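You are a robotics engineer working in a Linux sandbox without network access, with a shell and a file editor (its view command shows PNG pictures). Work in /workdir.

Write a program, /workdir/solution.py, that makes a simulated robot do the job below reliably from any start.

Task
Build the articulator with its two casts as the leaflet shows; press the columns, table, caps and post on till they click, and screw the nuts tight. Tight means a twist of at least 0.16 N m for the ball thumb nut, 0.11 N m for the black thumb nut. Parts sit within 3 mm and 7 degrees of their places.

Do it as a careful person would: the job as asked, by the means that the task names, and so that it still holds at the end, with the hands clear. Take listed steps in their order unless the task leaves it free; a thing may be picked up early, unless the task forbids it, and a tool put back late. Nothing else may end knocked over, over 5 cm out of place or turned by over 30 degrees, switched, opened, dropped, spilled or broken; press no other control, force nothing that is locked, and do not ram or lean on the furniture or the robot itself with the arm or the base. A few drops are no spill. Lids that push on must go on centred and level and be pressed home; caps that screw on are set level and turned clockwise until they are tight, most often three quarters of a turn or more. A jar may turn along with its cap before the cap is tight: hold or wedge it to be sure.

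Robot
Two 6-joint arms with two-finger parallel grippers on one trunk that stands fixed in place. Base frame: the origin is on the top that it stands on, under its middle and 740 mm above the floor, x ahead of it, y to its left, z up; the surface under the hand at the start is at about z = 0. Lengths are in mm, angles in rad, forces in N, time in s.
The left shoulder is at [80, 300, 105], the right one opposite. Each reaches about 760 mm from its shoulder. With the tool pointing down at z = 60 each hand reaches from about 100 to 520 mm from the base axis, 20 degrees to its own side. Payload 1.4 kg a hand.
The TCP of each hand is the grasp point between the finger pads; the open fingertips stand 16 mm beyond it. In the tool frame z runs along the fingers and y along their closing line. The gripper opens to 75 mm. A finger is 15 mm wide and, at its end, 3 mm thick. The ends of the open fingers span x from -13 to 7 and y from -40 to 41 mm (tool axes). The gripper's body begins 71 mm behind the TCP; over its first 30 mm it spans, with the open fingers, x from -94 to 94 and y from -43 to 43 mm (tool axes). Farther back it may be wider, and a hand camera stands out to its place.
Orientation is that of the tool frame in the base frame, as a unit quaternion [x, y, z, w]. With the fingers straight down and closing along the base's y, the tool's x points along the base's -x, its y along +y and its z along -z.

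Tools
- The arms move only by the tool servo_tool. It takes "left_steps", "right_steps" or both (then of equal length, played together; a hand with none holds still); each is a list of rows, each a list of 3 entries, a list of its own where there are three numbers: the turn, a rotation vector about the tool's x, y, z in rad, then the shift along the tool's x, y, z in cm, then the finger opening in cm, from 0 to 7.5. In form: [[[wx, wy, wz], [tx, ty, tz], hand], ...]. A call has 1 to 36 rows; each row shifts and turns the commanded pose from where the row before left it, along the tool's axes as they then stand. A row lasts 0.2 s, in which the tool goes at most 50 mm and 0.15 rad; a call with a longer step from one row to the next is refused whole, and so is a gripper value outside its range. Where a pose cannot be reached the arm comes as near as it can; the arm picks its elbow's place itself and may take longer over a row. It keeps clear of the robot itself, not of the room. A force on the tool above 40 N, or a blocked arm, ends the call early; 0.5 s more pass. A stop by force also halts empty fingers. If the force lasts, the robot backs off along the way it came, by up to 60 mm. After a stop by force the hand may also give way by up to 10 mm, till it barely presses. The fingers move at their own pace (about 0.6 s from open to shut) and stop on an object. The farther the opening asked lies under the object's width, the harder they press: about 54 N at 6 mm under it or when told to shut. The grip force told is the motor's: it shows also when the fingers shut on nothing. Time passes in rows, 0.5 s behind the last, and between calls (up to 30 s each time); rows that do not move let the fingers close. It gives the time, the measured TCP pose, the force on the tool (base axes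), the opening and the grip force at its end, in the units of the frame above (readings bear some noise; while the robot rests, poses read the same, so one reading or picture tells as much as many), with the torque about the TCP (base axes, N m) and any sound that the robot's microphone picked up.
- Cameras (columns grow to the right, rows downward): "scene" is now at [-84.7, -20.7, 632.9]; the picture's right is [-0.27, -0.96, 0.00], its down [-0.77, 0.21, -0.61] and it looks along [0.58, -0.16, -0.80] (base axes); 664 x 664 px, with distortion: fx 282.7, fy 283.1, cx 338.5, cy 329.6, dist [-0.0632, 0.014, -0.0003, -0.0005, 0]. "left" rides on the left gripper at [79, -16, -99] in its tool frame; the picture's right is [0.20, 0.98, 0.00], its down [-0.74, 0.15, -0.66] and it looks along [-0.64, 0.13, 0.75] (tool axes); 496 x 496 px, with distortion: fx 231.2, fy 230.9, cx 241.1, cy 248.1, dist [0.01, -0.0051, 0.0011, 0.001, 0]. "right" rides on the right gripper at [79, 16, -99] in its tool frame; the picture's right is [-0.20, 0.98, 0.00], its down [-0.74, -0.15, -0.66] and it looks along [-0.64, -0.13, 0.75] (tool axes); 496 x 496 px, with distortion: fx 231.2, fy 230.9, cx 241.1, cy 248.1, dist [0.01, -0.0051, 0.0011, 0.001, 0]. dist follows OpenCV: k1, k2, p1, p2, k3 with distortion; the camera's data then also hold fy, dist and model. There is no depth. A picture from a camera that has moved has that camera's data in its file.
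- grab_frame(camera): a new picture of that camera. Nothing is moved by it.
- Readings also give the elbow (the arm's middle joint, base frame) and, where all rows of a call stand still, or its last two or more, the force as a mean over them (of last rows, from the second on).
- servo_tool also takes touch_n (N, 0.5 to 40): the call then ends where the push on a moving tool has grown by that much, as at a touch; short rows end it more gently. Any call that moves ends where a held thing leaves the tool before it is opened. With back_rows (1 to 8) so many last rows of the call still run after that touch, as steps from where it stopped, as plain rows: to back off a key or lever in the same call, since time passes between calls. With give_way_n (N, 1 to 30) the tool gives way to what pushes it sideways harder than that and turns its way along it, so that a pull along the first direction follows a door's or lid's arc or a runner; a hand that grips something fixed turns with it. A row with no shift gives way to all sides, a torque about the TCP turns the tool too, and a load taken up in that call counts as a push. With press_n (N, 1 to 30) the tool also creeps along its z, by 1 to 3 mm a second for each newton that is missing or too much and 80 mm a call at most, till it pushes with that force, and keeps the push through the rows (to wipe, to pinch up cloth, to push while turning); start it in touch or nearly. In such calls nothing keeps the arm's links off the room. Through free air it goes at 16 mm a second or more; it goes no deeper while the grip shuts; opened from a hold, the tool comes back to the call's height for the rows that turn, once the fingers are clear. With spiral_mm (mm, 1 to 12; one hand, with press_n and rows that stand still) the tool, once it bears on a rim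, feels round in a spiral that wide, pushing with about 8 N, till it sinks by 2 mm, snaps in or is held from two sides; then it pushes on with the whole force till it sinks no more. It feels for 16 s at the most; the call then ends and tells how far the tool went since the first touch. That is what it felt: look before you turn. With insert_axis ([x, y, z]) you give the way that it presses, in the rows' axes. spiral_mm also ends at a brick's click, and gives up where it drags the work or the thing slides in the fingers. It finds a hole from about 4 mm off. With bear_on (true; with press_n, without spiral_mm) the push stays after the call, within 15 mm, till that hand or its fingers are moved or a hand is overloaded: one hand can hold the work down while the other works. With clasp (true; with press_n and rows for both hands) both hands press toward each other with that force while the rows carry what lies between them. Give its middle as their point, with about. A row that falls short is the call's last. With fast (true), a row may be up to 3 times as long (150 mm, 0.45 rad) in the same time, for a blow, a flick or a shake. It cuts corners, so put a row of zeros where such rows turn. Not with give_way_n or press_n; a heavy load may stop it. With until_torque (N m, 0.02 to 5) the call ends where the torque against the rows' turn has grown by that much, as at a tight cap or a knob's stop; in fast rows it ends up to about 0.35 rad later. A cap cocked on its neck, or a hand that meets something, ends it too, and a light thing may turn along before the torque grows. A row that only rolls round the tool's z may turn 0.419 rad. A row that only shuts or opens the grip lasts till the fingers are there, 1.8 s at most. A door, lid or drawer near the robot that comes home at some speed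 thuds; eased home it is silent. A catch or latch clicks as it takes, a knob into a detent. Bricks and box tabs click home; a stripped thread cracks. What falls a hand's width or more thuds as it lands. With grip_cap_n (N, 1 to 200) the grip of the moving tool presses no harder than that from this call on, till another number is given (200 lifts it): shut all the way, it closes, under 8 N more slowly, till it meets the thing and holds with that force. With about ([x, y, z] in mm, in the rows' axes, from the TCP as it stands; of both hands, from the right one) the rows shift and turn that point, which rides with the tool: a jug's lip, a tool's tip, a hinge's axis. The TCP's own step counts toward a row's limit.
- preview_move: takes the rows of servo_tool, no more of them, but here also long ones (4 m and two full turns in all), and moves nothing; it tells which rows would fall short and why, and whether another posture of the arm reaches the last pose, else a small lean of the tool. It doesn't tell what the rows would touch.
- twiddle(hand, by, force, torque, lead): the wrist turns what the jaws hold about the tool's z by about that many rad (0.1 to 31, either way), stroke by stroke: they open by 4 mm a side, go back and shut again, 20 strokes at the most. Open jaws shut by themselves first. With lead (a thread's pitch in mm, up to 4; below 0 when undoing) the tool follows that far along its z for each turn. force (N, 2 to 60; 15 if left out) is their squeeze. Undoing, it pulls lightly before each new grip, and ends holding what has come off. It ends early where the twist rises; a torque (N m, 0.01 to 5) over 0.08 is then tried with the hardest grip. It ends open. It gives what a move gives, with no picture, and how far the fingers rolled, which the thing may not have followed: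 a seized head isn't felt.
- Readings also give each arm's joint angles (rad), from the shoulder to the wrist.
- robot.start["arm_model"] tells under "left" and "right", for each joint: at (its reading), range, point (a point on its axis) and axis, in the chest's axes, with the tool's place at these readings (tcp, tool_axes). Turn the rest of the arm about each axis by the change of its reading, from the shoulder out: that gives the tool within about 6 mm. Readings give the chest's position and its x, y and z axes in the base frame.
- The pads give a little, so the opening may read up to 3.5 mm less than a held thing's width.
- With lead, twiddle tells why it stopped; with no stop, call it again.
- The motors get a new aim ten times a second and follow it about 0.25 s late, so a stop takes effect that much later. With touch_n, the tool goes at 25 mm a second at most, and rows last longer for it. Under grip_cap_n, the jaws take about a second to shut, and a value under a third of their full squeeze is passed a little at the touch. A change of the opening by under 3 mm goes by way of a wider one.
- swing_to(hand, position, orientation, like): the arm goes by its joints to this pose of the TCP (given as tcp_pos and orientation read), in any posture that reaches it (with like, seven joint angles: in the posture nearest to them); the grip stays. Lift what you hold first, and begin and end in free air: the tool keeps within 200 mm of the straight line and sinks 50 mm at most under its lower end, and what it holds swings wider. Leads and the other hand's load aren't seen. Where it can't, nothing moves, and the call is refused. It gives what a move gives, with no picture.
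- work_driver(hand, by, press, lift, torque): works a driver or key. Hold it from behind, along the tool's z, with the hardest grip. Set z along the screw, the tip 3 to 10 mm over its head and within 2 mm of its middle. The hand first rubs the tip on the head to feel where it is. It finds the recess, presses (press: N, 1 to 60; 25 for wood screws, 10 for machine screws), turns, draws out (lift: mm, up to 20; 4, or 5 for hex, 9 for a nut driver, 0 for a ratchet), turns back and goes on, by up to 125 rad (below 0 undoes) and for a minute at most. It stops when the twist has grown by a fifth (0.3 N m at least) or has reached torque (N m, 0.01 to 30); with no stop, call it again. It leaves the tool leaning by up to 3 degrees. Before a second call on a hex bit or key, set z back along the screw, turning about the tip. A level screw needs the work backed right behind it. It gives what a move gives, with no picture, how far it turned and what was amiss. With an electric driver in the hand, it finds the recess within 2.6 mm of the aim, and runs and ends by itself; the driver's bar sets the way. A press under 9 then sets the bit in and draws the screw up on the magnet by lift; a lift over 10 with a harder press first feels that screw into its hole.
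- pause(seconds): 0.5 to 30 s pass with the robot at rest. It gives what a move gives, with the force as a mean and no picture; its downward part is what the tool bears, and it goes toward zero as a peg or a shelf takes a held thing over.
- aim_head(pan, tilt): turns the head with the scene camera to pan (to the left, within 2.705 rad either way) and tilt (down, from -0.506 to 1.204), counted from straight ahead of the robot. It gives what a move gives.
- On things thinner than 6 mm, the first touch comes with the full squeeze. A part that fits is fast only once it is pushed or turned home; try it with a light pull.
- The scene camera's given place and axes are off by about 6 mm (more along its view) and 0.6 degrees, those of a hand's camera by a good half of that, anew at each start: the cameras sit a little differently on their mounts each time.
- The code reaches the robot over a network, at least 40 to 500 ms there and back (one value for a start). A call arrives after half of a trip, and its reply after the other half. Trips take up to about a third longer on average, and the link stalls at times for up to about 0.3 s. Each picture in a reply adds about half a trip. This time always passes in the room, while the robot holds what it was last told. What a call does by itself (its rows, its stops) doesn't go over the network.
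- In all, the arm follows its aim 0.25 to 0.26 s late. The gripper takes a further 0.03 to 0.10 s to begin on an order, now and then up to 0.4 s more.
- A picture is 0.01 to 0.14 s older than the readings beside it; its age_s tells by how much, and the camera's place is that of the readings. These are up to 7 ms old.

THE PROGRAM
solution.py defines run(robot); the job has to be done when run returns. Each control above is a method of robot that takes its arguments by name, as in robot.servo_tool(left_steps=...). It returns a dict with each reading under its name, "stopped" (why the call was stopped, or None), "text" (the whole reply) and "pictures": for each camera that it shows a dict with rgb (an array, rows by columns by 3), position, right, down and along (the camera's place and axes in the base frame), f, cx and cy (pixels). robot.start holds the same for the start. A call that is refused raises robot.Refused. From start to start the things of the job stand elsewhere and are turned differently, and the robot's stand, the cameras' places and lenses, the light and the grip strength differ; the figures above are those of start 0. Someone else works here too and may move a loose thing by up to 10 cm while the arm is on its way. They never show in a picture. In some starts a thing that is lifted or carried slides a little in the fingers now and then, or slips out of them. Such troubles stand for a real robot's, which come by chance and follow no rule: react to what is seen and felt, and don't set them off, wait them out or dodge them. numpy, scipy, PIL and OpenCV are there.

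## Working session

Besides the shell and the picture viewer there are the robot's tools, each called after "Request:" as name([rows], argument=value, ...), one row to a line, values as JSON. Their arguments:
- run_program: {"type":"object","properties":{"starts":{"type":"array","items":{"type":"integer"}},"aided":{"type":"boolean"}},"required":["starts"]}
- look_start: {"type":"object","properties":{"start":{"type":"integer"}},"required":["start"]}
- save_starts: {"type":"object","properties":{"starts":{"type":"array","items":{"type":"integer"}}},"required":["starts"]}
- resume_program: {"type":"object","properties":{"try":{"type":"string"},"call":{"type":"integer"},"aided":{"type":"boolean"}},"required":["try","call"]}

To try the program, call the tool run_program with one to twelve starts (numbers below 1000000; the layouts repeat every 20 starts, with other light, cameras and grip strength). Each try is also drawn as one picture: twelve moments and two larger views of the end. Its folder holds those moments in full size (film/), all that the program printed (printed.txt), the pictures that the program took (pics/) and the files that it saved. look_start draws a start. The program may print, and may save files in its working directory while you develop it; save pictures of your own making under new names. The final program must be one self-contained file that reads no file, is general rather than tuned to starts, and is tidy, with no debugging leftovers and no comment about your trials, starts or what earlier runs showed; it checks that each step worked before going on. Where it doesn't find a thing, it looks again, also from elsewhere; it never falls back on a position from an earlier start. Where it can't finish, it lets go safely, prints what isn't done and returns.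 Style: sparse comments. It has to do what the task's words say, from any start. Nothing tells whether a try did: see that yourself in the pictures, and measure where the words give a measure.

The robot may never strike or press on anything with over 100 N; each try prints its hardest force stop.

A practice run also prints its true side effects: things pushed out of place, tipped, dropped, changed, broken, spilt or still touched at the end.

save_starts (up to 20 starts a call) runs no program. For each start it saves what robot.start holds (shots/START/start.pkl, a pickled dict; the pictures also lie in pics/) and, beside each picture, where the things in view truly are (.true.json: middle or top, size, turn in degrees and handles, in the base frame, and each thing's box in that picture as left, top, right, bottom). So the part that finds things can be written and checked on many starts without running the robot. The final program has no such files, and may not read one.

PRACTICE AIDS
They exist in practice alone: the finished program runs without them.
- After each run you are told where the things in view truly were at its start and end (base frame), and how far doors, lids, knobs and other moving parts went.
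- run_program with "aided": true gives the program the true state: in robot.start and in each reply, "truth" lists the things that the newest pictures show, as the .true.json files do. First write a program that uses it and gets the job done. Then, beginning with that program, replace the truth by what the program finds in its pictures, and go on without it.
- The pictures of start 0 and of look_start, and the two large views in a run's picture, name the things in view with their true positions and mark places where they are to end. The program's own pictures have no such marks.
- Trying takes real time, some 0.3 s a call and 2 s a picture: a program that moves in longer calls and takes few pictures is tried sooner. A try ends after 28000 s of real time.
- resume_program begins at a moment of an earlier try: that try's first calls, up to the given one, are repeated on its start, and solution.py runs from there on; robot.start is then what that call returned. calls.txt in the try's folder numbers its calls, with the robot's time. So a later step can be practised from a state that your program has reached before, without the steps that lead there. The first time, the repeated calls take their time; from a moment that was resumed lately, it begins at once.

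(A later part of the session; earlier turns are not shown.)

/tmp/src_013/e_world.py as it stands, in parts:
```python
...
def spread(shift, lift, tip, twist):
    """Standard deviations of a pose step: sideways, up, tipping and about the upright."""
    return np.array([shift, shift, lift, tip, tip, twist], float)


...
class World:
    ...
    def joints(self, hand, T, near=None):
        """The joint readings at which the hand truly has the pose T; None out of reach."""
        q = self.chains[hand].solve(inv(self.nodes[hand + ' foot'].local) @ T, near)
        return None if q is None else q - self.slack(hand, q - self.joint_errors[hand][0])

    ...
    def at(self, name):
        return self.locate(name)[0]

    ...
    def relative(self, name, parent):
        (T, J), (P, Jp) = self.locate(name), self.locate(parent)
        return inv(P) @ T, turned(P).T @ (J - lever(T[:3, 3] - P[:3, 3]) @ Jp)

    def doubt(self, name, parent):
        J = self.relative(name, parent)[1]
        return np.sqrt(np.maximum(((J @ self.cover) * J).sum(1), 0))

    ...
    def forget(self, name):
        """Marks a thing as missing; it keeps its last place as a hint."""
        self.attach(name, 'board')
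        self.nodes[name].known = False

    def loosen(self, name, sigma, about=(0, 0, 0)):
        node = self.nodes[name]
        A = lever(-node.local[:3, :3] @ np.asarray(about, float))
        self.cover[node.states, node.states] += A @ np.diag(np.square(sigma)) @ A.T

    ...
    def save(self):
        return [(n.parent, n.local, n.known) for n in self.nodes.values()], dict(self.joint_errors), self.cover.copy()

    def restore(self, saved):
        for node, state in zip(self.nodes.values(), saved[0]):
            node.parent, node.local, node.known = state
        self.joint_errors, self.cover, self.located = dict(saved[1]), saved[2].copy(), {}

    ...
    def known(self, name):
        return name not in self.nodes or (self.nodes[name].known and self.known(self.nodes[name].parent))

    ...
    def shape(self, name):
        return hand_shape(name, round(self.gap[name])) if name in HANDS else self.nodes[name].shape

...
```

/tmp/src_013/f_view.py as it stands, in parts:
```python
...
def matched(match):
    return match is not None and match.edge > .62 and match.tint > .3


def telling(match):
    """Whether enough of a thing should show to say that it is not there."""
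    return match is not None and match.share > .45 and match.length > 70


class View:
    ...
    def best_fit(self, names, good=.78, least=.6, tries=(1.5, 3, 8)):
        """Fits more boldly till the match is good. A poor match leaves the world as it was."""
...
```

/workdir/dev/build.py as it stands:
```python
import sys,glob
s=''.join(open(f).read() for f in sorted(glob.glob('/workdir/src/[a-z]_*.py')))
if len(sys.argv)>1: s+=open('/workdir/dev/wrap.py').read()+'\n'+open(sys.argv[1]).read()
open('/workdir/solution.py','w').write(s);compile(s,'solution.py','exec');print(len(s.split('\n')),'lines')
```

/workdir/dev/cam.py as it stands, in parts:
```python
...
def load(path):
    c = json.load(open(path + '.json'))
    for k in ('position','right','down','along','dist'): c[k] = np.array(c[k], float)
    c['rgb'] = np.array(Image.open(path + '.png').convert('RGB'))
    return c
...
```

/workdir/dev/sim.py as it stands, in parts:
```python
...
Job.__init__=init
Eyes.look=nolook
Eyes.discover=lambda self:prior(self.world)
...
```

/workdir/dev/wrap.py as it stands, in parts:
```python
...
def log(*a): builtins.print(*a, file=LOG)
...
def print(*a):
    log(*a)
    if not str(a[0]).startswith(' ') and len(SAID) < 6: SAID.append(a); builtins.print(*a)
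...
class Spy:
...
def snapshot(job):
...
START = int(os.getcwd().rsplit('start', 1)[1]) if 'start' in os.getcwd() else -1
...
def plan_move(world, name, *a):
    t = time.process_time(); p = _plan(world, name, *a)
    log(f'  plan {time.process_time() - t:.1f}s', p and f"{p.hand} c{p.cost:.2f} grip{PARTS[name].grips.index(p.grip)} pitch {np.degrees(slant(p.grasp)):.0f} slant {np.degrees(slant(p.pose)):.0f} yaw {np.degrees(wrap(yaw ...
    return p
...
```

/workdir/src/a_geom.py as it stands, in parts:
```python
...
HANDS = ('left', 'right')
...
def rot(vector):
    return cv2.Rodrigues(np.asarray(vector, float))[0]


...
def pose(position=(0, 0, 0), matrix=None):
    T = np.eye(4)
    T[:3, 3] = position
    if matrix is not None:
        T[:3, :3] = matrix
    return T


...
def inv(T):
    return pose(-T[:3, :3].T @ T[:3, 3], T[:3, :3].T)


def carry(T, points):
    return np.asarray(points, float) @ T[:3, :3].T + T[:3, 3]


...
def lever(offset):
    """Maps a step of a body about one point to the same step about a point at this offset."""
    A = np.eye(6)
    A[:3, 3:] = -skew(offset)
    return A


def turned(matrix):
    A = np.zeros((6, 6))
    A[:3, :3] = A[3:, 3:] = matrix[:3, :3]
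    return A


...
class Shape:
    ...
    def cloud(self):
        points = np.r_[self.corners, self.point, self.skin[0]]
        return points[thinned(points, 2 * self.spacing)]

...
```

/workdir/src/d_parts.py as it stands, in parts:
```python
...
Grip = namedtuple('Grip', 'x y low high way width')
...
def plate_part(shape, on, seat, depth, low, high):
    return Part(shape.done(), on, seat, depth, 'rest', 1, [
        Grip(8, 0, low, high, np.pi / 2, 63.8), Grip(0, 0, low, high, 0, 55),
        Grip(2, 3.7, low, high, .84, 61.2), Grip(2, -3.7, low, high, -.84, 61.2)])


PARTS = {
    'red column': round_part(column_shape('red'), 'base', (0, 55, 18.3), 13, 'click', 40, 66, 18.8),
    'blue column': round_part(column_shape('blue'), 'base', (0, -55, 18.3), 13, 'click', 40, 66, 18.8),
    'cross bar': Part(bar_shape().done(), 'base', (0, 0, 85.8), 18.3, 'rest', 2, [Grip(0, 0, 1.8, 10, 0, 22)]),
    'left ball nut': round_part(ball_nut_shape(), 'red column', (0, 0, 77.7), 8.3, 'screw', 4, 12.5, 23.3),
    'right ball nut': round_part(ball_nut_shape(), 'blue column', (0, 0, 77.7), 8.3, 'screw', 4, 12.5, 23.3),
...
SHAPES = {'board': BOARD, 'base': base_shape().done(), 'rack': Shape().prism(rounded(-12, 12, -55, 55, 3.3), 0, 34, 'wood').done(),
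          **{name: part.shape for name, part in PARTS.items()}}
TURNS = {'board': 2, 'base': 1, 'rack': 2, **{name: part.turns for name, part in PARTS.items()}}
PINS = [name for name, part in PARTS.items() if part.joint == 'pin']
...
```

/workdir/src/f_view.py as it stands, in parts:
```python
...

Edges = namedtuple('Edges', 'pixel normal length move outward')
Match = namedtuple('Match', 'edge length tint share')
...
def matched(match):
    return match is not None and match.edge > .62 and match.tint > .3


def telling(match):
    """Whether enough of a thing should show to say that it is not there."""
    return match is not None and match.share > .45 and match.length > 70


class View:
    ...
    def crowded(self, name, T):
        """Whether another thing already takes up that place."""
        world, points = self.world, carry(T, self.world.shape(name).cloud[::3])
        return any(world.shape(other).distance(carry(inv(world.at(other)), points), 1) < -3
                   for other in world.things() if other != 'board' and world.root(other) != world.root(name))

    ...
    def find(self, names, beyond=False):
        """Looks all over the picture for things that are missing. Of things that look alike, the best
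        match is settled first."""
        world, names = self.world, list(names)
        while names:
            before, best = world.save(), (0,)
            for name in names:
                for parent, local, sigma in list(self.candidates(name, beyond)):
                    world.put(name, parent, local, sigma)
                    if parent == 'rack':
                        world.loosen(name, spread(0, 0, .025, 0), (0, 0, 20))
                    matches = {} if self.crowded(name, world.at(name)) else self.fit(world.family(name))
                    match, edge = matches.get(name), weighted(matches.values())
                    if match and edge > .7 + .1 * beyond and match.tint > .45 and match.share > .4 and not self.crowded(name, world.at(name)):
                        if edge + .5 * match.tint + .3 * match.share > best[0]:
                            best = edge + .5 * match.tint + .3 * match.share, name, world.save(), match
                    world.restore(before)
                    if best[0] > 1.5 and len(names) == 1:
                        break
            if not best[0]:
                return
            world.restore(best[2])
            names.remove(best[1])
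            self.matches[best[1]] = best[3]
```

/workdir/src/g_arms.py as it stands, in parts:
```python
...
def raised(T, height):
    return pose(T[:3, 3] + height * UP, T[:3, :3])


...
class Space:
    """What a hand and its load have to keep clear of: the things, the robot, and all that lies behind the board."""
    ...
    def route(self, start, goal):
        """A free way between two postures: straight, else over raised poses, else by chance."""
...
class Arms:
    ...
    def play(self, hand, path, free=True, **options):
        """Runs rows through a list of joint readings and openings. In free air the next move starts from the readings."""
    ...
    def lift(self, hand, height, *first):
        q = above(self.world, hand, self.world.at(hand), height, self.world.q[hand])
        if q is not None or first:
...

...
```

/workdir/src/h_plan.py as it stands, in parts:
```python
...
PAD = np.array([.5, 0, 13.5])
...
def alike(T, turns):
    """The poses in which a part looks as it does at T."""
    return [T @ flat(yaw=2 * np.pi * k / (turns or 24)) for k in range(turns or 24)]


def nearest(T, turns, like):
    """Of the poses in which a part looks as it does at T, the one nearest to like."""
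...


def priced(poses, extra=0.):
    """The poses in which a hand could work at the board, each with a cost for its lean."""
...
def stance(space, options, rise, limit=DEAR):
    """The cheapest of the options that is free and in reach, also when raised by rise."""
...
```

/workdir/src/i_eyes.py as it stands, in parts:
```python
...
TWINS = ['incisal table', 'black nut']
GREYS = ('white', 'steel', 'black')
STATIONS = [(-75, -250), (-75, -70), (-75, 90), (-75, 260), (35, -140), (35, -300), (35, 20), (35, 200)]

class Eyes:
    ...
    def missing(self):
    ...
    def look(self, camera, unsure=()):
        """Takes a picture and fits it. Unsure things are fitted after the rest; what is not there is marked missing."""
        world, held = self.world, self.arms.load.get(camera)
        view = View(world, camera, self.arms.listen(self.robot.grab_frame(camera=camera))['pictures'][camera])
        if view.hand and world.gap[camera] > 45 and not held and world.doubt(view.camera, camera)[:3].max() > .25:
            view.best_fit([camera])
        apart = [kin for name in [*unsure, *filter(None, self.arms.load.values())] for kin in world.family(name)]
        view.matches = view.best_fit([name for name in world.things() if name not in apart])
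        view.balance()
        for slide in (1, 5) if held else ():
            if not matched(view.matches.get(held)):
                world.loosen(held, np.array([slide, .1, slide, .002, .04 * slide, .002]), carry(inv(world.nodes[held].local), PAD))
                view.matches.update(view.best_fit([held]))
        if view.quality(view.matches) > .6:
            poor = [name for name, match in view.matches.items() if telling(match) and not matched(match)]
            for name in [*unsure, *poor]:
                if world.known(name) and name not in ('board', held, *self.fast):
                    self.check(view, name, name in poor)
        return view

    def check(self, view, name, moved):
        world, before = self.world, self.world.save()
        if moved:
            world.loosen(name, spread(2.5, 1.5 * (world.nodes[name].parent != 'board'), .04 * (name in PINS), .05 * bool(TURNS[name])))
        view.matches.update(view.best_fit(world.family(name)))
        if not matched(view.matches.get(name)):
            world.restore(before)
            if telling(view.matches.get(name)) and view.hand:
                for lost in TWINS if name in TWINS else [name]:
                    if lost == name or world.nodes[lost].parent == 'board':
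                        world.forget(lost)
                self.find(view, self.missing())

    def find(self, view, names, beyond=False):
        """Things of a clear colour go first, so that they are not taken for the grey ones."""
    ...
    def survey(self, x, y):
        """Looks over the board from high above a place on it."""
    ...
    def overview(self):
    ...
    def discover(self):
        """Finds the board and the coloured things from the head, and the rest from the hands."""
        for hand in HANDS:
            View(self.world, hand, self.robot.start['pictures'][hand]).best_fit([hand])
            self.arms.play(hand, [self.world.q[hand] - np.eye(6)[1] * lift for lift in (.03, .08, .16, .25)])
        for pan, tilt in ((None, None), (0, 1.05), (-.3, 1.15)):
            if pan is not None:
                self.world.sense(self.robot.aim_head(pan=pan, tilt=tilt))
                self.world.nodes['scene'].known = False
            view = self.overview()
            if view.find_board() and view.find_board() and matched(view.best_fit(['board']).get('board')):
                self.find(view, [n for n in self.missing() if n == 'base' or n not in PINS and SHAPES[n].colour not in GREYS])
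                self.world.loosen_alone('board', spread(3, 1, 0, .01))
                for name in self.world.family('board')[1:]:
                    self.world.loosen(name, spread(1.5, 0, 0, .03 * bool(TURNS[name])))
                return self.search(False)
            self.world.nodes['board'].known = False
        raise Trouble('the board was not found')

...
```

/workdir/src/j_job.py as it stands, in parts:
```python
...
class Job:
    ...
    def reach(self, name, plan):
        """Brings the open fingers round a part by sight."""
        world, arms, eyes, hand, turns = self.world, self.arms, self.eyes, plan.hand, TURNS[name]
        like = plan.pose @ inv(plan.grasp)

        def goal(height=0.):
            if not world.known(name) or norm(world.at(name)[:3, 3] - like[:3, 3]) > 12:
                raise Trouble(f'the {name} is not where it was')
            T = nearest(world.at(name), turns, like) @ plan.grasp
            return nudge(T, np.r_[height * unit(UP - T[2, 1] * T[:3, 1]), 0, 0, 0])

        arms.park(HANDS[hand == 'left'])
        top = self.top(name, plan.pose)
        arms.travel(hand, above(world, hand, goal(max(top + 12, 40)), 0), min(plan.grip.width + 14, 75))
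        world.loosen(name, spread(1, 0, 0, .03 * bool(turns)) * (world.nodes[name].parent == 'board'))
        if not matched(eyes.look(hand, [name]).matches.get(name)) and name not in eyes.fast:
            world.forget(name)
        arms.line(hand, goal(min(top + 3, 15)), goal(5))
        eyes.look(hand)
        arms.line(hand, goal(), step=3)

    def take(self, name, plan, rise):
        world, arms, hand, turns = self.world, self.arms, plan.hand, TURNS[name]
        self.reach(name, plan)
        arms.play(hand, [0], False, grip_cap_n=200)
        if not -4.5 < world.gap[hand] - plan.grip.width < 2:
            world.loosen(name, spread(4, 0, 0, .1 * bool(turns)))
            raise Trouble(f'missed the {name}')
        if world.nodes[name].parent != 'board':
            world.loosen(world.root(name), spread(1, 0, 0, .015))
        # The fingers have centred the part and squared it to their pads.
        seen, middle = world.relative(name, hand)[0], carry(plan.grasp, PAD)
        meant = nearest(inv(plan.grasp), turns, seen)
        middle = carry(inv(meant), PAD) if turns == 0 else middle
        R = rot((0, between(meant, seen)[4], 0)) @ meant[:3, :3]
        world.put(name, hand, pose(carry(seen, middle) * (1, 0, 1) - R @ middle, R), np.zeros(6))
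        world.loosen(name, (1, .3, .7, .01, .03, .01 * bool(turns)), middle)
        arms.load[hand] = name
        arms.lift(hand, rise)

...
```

```bash
cd /workdir; cp -r src /tmp/src_014; python3 - <<'EOF'
import re
def sub(f,a,b,n=1):
    s=open(f).read();assert s.count(a)>=1,(f,a);open(f,'w').write(s.replace(a,b) if n==0 else s.replace(a,b,n))
f='src/e_world.py'
sub(f,'''    def loosen(self, name, sigma, about=(0, 0, 0)):
        node = self.nodes[name]
        A = lever(-node.local[:3, :3] @ np.asarray(about, float))
''','''    def loosen(self, name, sigma, about=(0, 0, 0), axes=np.eye(3)):
        node = self.nodes[name]
        A = lever(-node.local[:3, :3] @ np.asarray(about, float)) @ turned(axes)
''')
f='src/d_parts.py'
sub(f,'''        Grip(8, 0, low, high, np.pi / 2, 63.8), Grip(0, 0, low, high, 0, 55),
        Grip(2, 3.7, low, high, .84, 61.2), Grip(2, -3.7, low, high, -.84, 61.2)])''','''        Grip(2, 3.7, low, high, .84, 61.2), Grip(2, -3.7, low, high, -.84, 61.2),
        Grip(0, 0, low, high, 0, 55), Grip(16.5, 0, low, high, np.pi / 2, 63.8)])''')
f='src/f_view.py'
sub(f,'''match.edge > .62 and match.tint > .3''','''match.edge > (.62 if match.tint > .3 else .8)''')
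sub(f,'match.length > 70','match.length > 45')
sub(f,'''carry(T, self.world.shape(name).cloud[::3])
        return any''','''carry(T, self.world.shape(name).cloud)
        return any''')
f='src/i_eyes.py'
sub(f,'''        for slide in (1, 5) if held else ():
            if not matched(view.matches.get(held)):
                world.loosen(held, np.array([slide, .1, slide, .002, .04 * slide, .002]), carry(inv(world.nodes[held].local), PAD))
                view.matches.update(view.best_fit([held]))
''','''        if held:
            self.track(view, held)
''')
sub(f,'''    def check(self, view, name, moved):''','''    def track(self, view, name):
        """Fits the load. It counts as having slid in the fingers only where that matches clearly better."""
        world, before, best = self.world, self.world.save(), None
        pivot, up = carry(inv(world.nodes[name].local), PAD), world.at(view.hand)[2]
        for slide in (.15, 1.5, 5):
            world.restore(before)
            world.loosen(name, slide * np.array([.5, .05, 1, .002, .03, .002]), pivot, rot((0, np.arctan2(up[0], up[2]), 0)))
            match = view.best_fit([name]).get(name)
            if match and (best is None or match.edge > view.matches[name].edge + .04):
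                best, view.matches[name] = world.save(), match
            if not match or match.edge > .93:
                break
        world.restore(best or before)

    def check(self, view, name, moved):''')
sub(f,'''.04 * (name in PINS), .05 * bool(TURNS[name])))''','''.04 * (name in PINS), .05))''')
sub(f,'''            if telling(view.matches.get(name)) and view.hand:
                for lost in TWINS if name in TWINS else [name]:
                    if lost == name or world.nodes[lost].parent == 'board':
                        world.forget(lost)
                self.find(view, self.missing())
''','''            if telling(view.matches.get(name)) and view.matches[name].edge < .45 and view.hand:
                self.lose(view, name)

    def lose(self, view, name):
        for lost in TWINS if name in TWINS else [name]:
            if lost == name or self.world.nodes[lost].parent == 'board':
                self.world.forget(lost)
        self.find(view, self.missing())

    def confirm(self, hand, name):
        """Looks at one thing, and marks it missing unless it is seen."""
        view = self.look(hand, [name])
        if self.world.known(name) and not matched(view.matches.get(name)) and name not in self.fast:
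            self.lose(view, name)
''')
sub(f,"spread(1.5, 0, 0, .03 * bool(TURNS[name])))","spread(1.5, 0, 0, .03))")
sub(f,"self.find(view, [n for n in self.missing() if n == 'base'","self.find(view, [n for n in self.missing() if n == 'base'")
f='src/f_view.py'
sub(f,"if match and edge > .7 + .1 * beyond and","if match and edge > (.85 if SHAPES[name].colour in GREYS and self.hand else .74) and")
sub(f,"Edges = namedtuple","GREYS = ('white', 'steel', 'black')\nEdges = namedtuple")
sub('src/i_eyes.py',"GREYS = ('white', 'steel', 'black')\n","")
f='src/j_job.py'
sub(f,'''        world.loosen(name, spread(1, 0, 0, .03 * bool(turns)) * (world.nodes[name].parent == 'board'))
        if not matched(eyes.look(hand, [name]).matches.get(name)) and name not in eyes.fast:
            world.forget(name)
''','''        world.loosen(name, spread(1, 0, 0, .03) * (world.nodes[name].parent == 'board'))
        eyes.confirm(hand, name)
''')
sub(f,"spread(4, 0, 0, .1 * bool(turns))","spread(4, 0, 0, .1)")
sub(f,'''        seen, middle = world.relative(name, hand)[0], carry(plan.grasp, PAD)
''','''        seen, middle, doubt = world.relative(name, hand)[0], carry(plan.grasp, PAD), world.doubt(name, hand)
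''')
sub(f,"world.loosen(name, (1, .3, .7, .01, .03, .01 * bool(turns)), middle)","world.loosen(name, np.hypot((.8, .3, .6, .008, .012, .008), doubt * (1, 0, 1, 0, 1, 0)), middle)")
EOF
cat > dev/m6.py <<'EOF'
SETS = [['red column', 'left ball nut', 'incisal table', 'left teal cap', 'post'], ['lower cast', 'green plate', 'black nut', 'red cap', 'left lock pin'],
        ['blue column', 'cross bar', 'wax bite', 'right teal cap', 'right ball nut'], ['upper cast', 'orange plate', 'upper frame', 'incisal pin', 'right lock pin']]
def final(name):
    return np.eye(4) if name == 'base' else final(PARTS[name].on) @ pose(PARTS[name].seat)
def run(robot):
    robot = Spy(robot)
    try:
        job = Job(robot); w, A, E = job.world, job.arms, job.eyes
        E.discover(); snapshot(job); rng = np.random.default_rng(START)
        E.find = lambda *a: None
        for name in SETS[START % 4]:
            try:
                if not w.known(name): continue
                part = PARTS[name]; seat = w.at('base') @ final(name); rise = 42 if name in PINS else 15
                plan = plan_move(w, name, rise, lambda G: priced([raised(T, 20) @ G for T in alike(seat, part.turns)]), 10)
                job.take(name, plan, rise); h = plan.hand
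                space = Space(w, h, w.gap[h], name)
                end = stance(space, priced([raised(T, part.depth + 15) @ inv(w.nodes[name].local) for T in alike(seat, part.turns)]), 3)
                path = space.route(w.q[h], w.joints(h, end.pose)); k = int(rng.integers(max(1, len(path) // 3), len(path) + 1))
                gap = w.gap[h]; A.load[h] = None
                A.play(h, path[:k - 1] + [gap + 8] + path[k - 1:k + 1] + [gap + 8] * 4)
                w.forget(name); log('DROP', name, w.at(name)[:3, 3], k, len(path)); snapshot(job)
                A.lift(h, 30, 75); E.look(h)
                B = nearest(w.at('board'), 2, np.eye(4)); x, y, _ = carry(inv(B), w.at(name)[:3, 3]); E.survey(x, y); snapshot(job)
            except Trouble as t: print(name, t)
        for s in STATIONS[:6]: E.survey(*s); snapshot(job)
        E.overview(); snapshot(job)
    except Exception as e:
        log(traceback.format_exc()); builtins.print(repr(e))
EOF
python3 dev/build.py dev/m6.py; sed -i 's/^Eyes.look=nolook/Eyes.look=nolook\nEyes.find=lambda *a:None/' dev/sim.py; for s in 0 1 2 3; do python3 dev/sim.py $s; grep DROP /tmp/sim_start$s/log.txt; done
```

```text
1935 lines
AttributeError("Can't get local object 'run.<locals>.<lambda>'")
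cpu 3 sim 17
DROP red column [310.08 -29.95  54.31] 7 8
AttributeError("Can't get local object 'run.<locals>.<lambda>'")
cpu 1 sim 12
DROP lower cast [ 260.86 -126.06   54.81] 6 9
AttributeError("Can't get local object 'run.<locals>.<lambda>'")
cpu 5 sim 15
DROP blue column [ 310.01 -139.98   79.3 ] 16 18
AttributeError("Can't get local object 'run.<locals>.<lambda>'")
cpu 2 sim 14
DROP upper cast [250.   -85.06  96.84] 12 13
```

```bash
cd /workdir; sed -i 's/        E.find = lambda \*a: None/        Eyes.find = lambda *a: None/' dev/m6.py; python3 dev/build.py dev/m6.py; for s in 0 1 2 3; do python3 dev/sim.py $s; grep DROP /tmp/sim_start$s/log.txt; done
```

```text
1935 lines
cpu 12 sim 119
DROP red column [310.08 -29.95  54.31] 7 8
DROP left ball nut [313.8  -25.47 124.6 ] 5 7
DROP incisal table [224.1  -54.24  48.19] 9 13
DROP left teal cap [291.98  72.98 101.09] 3 8
DROP post [346.86  36.1  127.69] 5 10
cpu 8 sim 82
DROP lower cast [ 260.86 -126.06   54.81] 6 9
DROP green plate [249.99 -84.99  73.5 ] 4 6
DROP black nut [244.22 -84.98 159.5 ] 6 7
DROP red cap [192.01 -85.02 182.59] 8 8
DROP left lock pin [ 385.67 -121.93   86.69] 2 7
cpu 15 sim 104
DROP blue column [ 310.01 -139.98   79.3 ] 16 18
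DROP cross bar [290.82 -27.54  89.7 ] 3 6
DROP wax bite [295.77  -5.19  68.4 ] 2 6
DROP right teal cap [331.34  18.87 135.19] 6 12
DROP right ball nut [375.68 -19.48 115.44] 8 13
AttributeError("'NoneType' object has no attribute 'pose'")
cpu 5 sim 54
DROP upper cast [250.   -85.06  96.84] 12 13
DROP orange plate [ 309.04 -169.95   71.2 ] 2 7
DROP upper frame [ 423.59 -287.69  161.48] 7 16
```

```bash
cd /workdir; python3 - <<'EOF'
s=open('dev/m6.py').read()
s=s.replace("end = stance(space, priced([raised(T, part.depth + 15) @ inv(w.nodes[name].local) for T in alike(seat, part.turns)]), 3)","end = next(filter(None, (stance(space, priced([raised(T, z) @ inv(w.nodes[name].local) for T in alike(seat, part.turns)]), 3) for z in (part.depth + 15, 40, 20, 8))))")
s=s.replace("except Trouble as t: print(name, t)","except (Trouble, StopIteration, AttributeError) as t:\n                print(name, t)\n                for h in HANDS:\n                    if A.load[h]: w.forget(A.load[h]); A.load[h] = None; A.play(h, [75])")
open('dev/m6.py','w').write(s)
EOF
python3 dev/build.py dev/m6.py; python3 dev/sim.py 3; grep DROP /tmp/sim_start3/log.txt
```

```text
1938 lines
cpu 10 sim 90
DROP upper cast [250.   -85.06  96.84] 12 13
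DROP orange plate [ 309.04 -169.95   71.2 ] 2 7
DROP upper frame [ 423.59 -287.69  161.48] 7 16
DROP incisal pin [ 348.46 -159.48   81.  ] 5 11
DROP right lock pin [ 368.71 -150.67  103.3 ] 3 7
```

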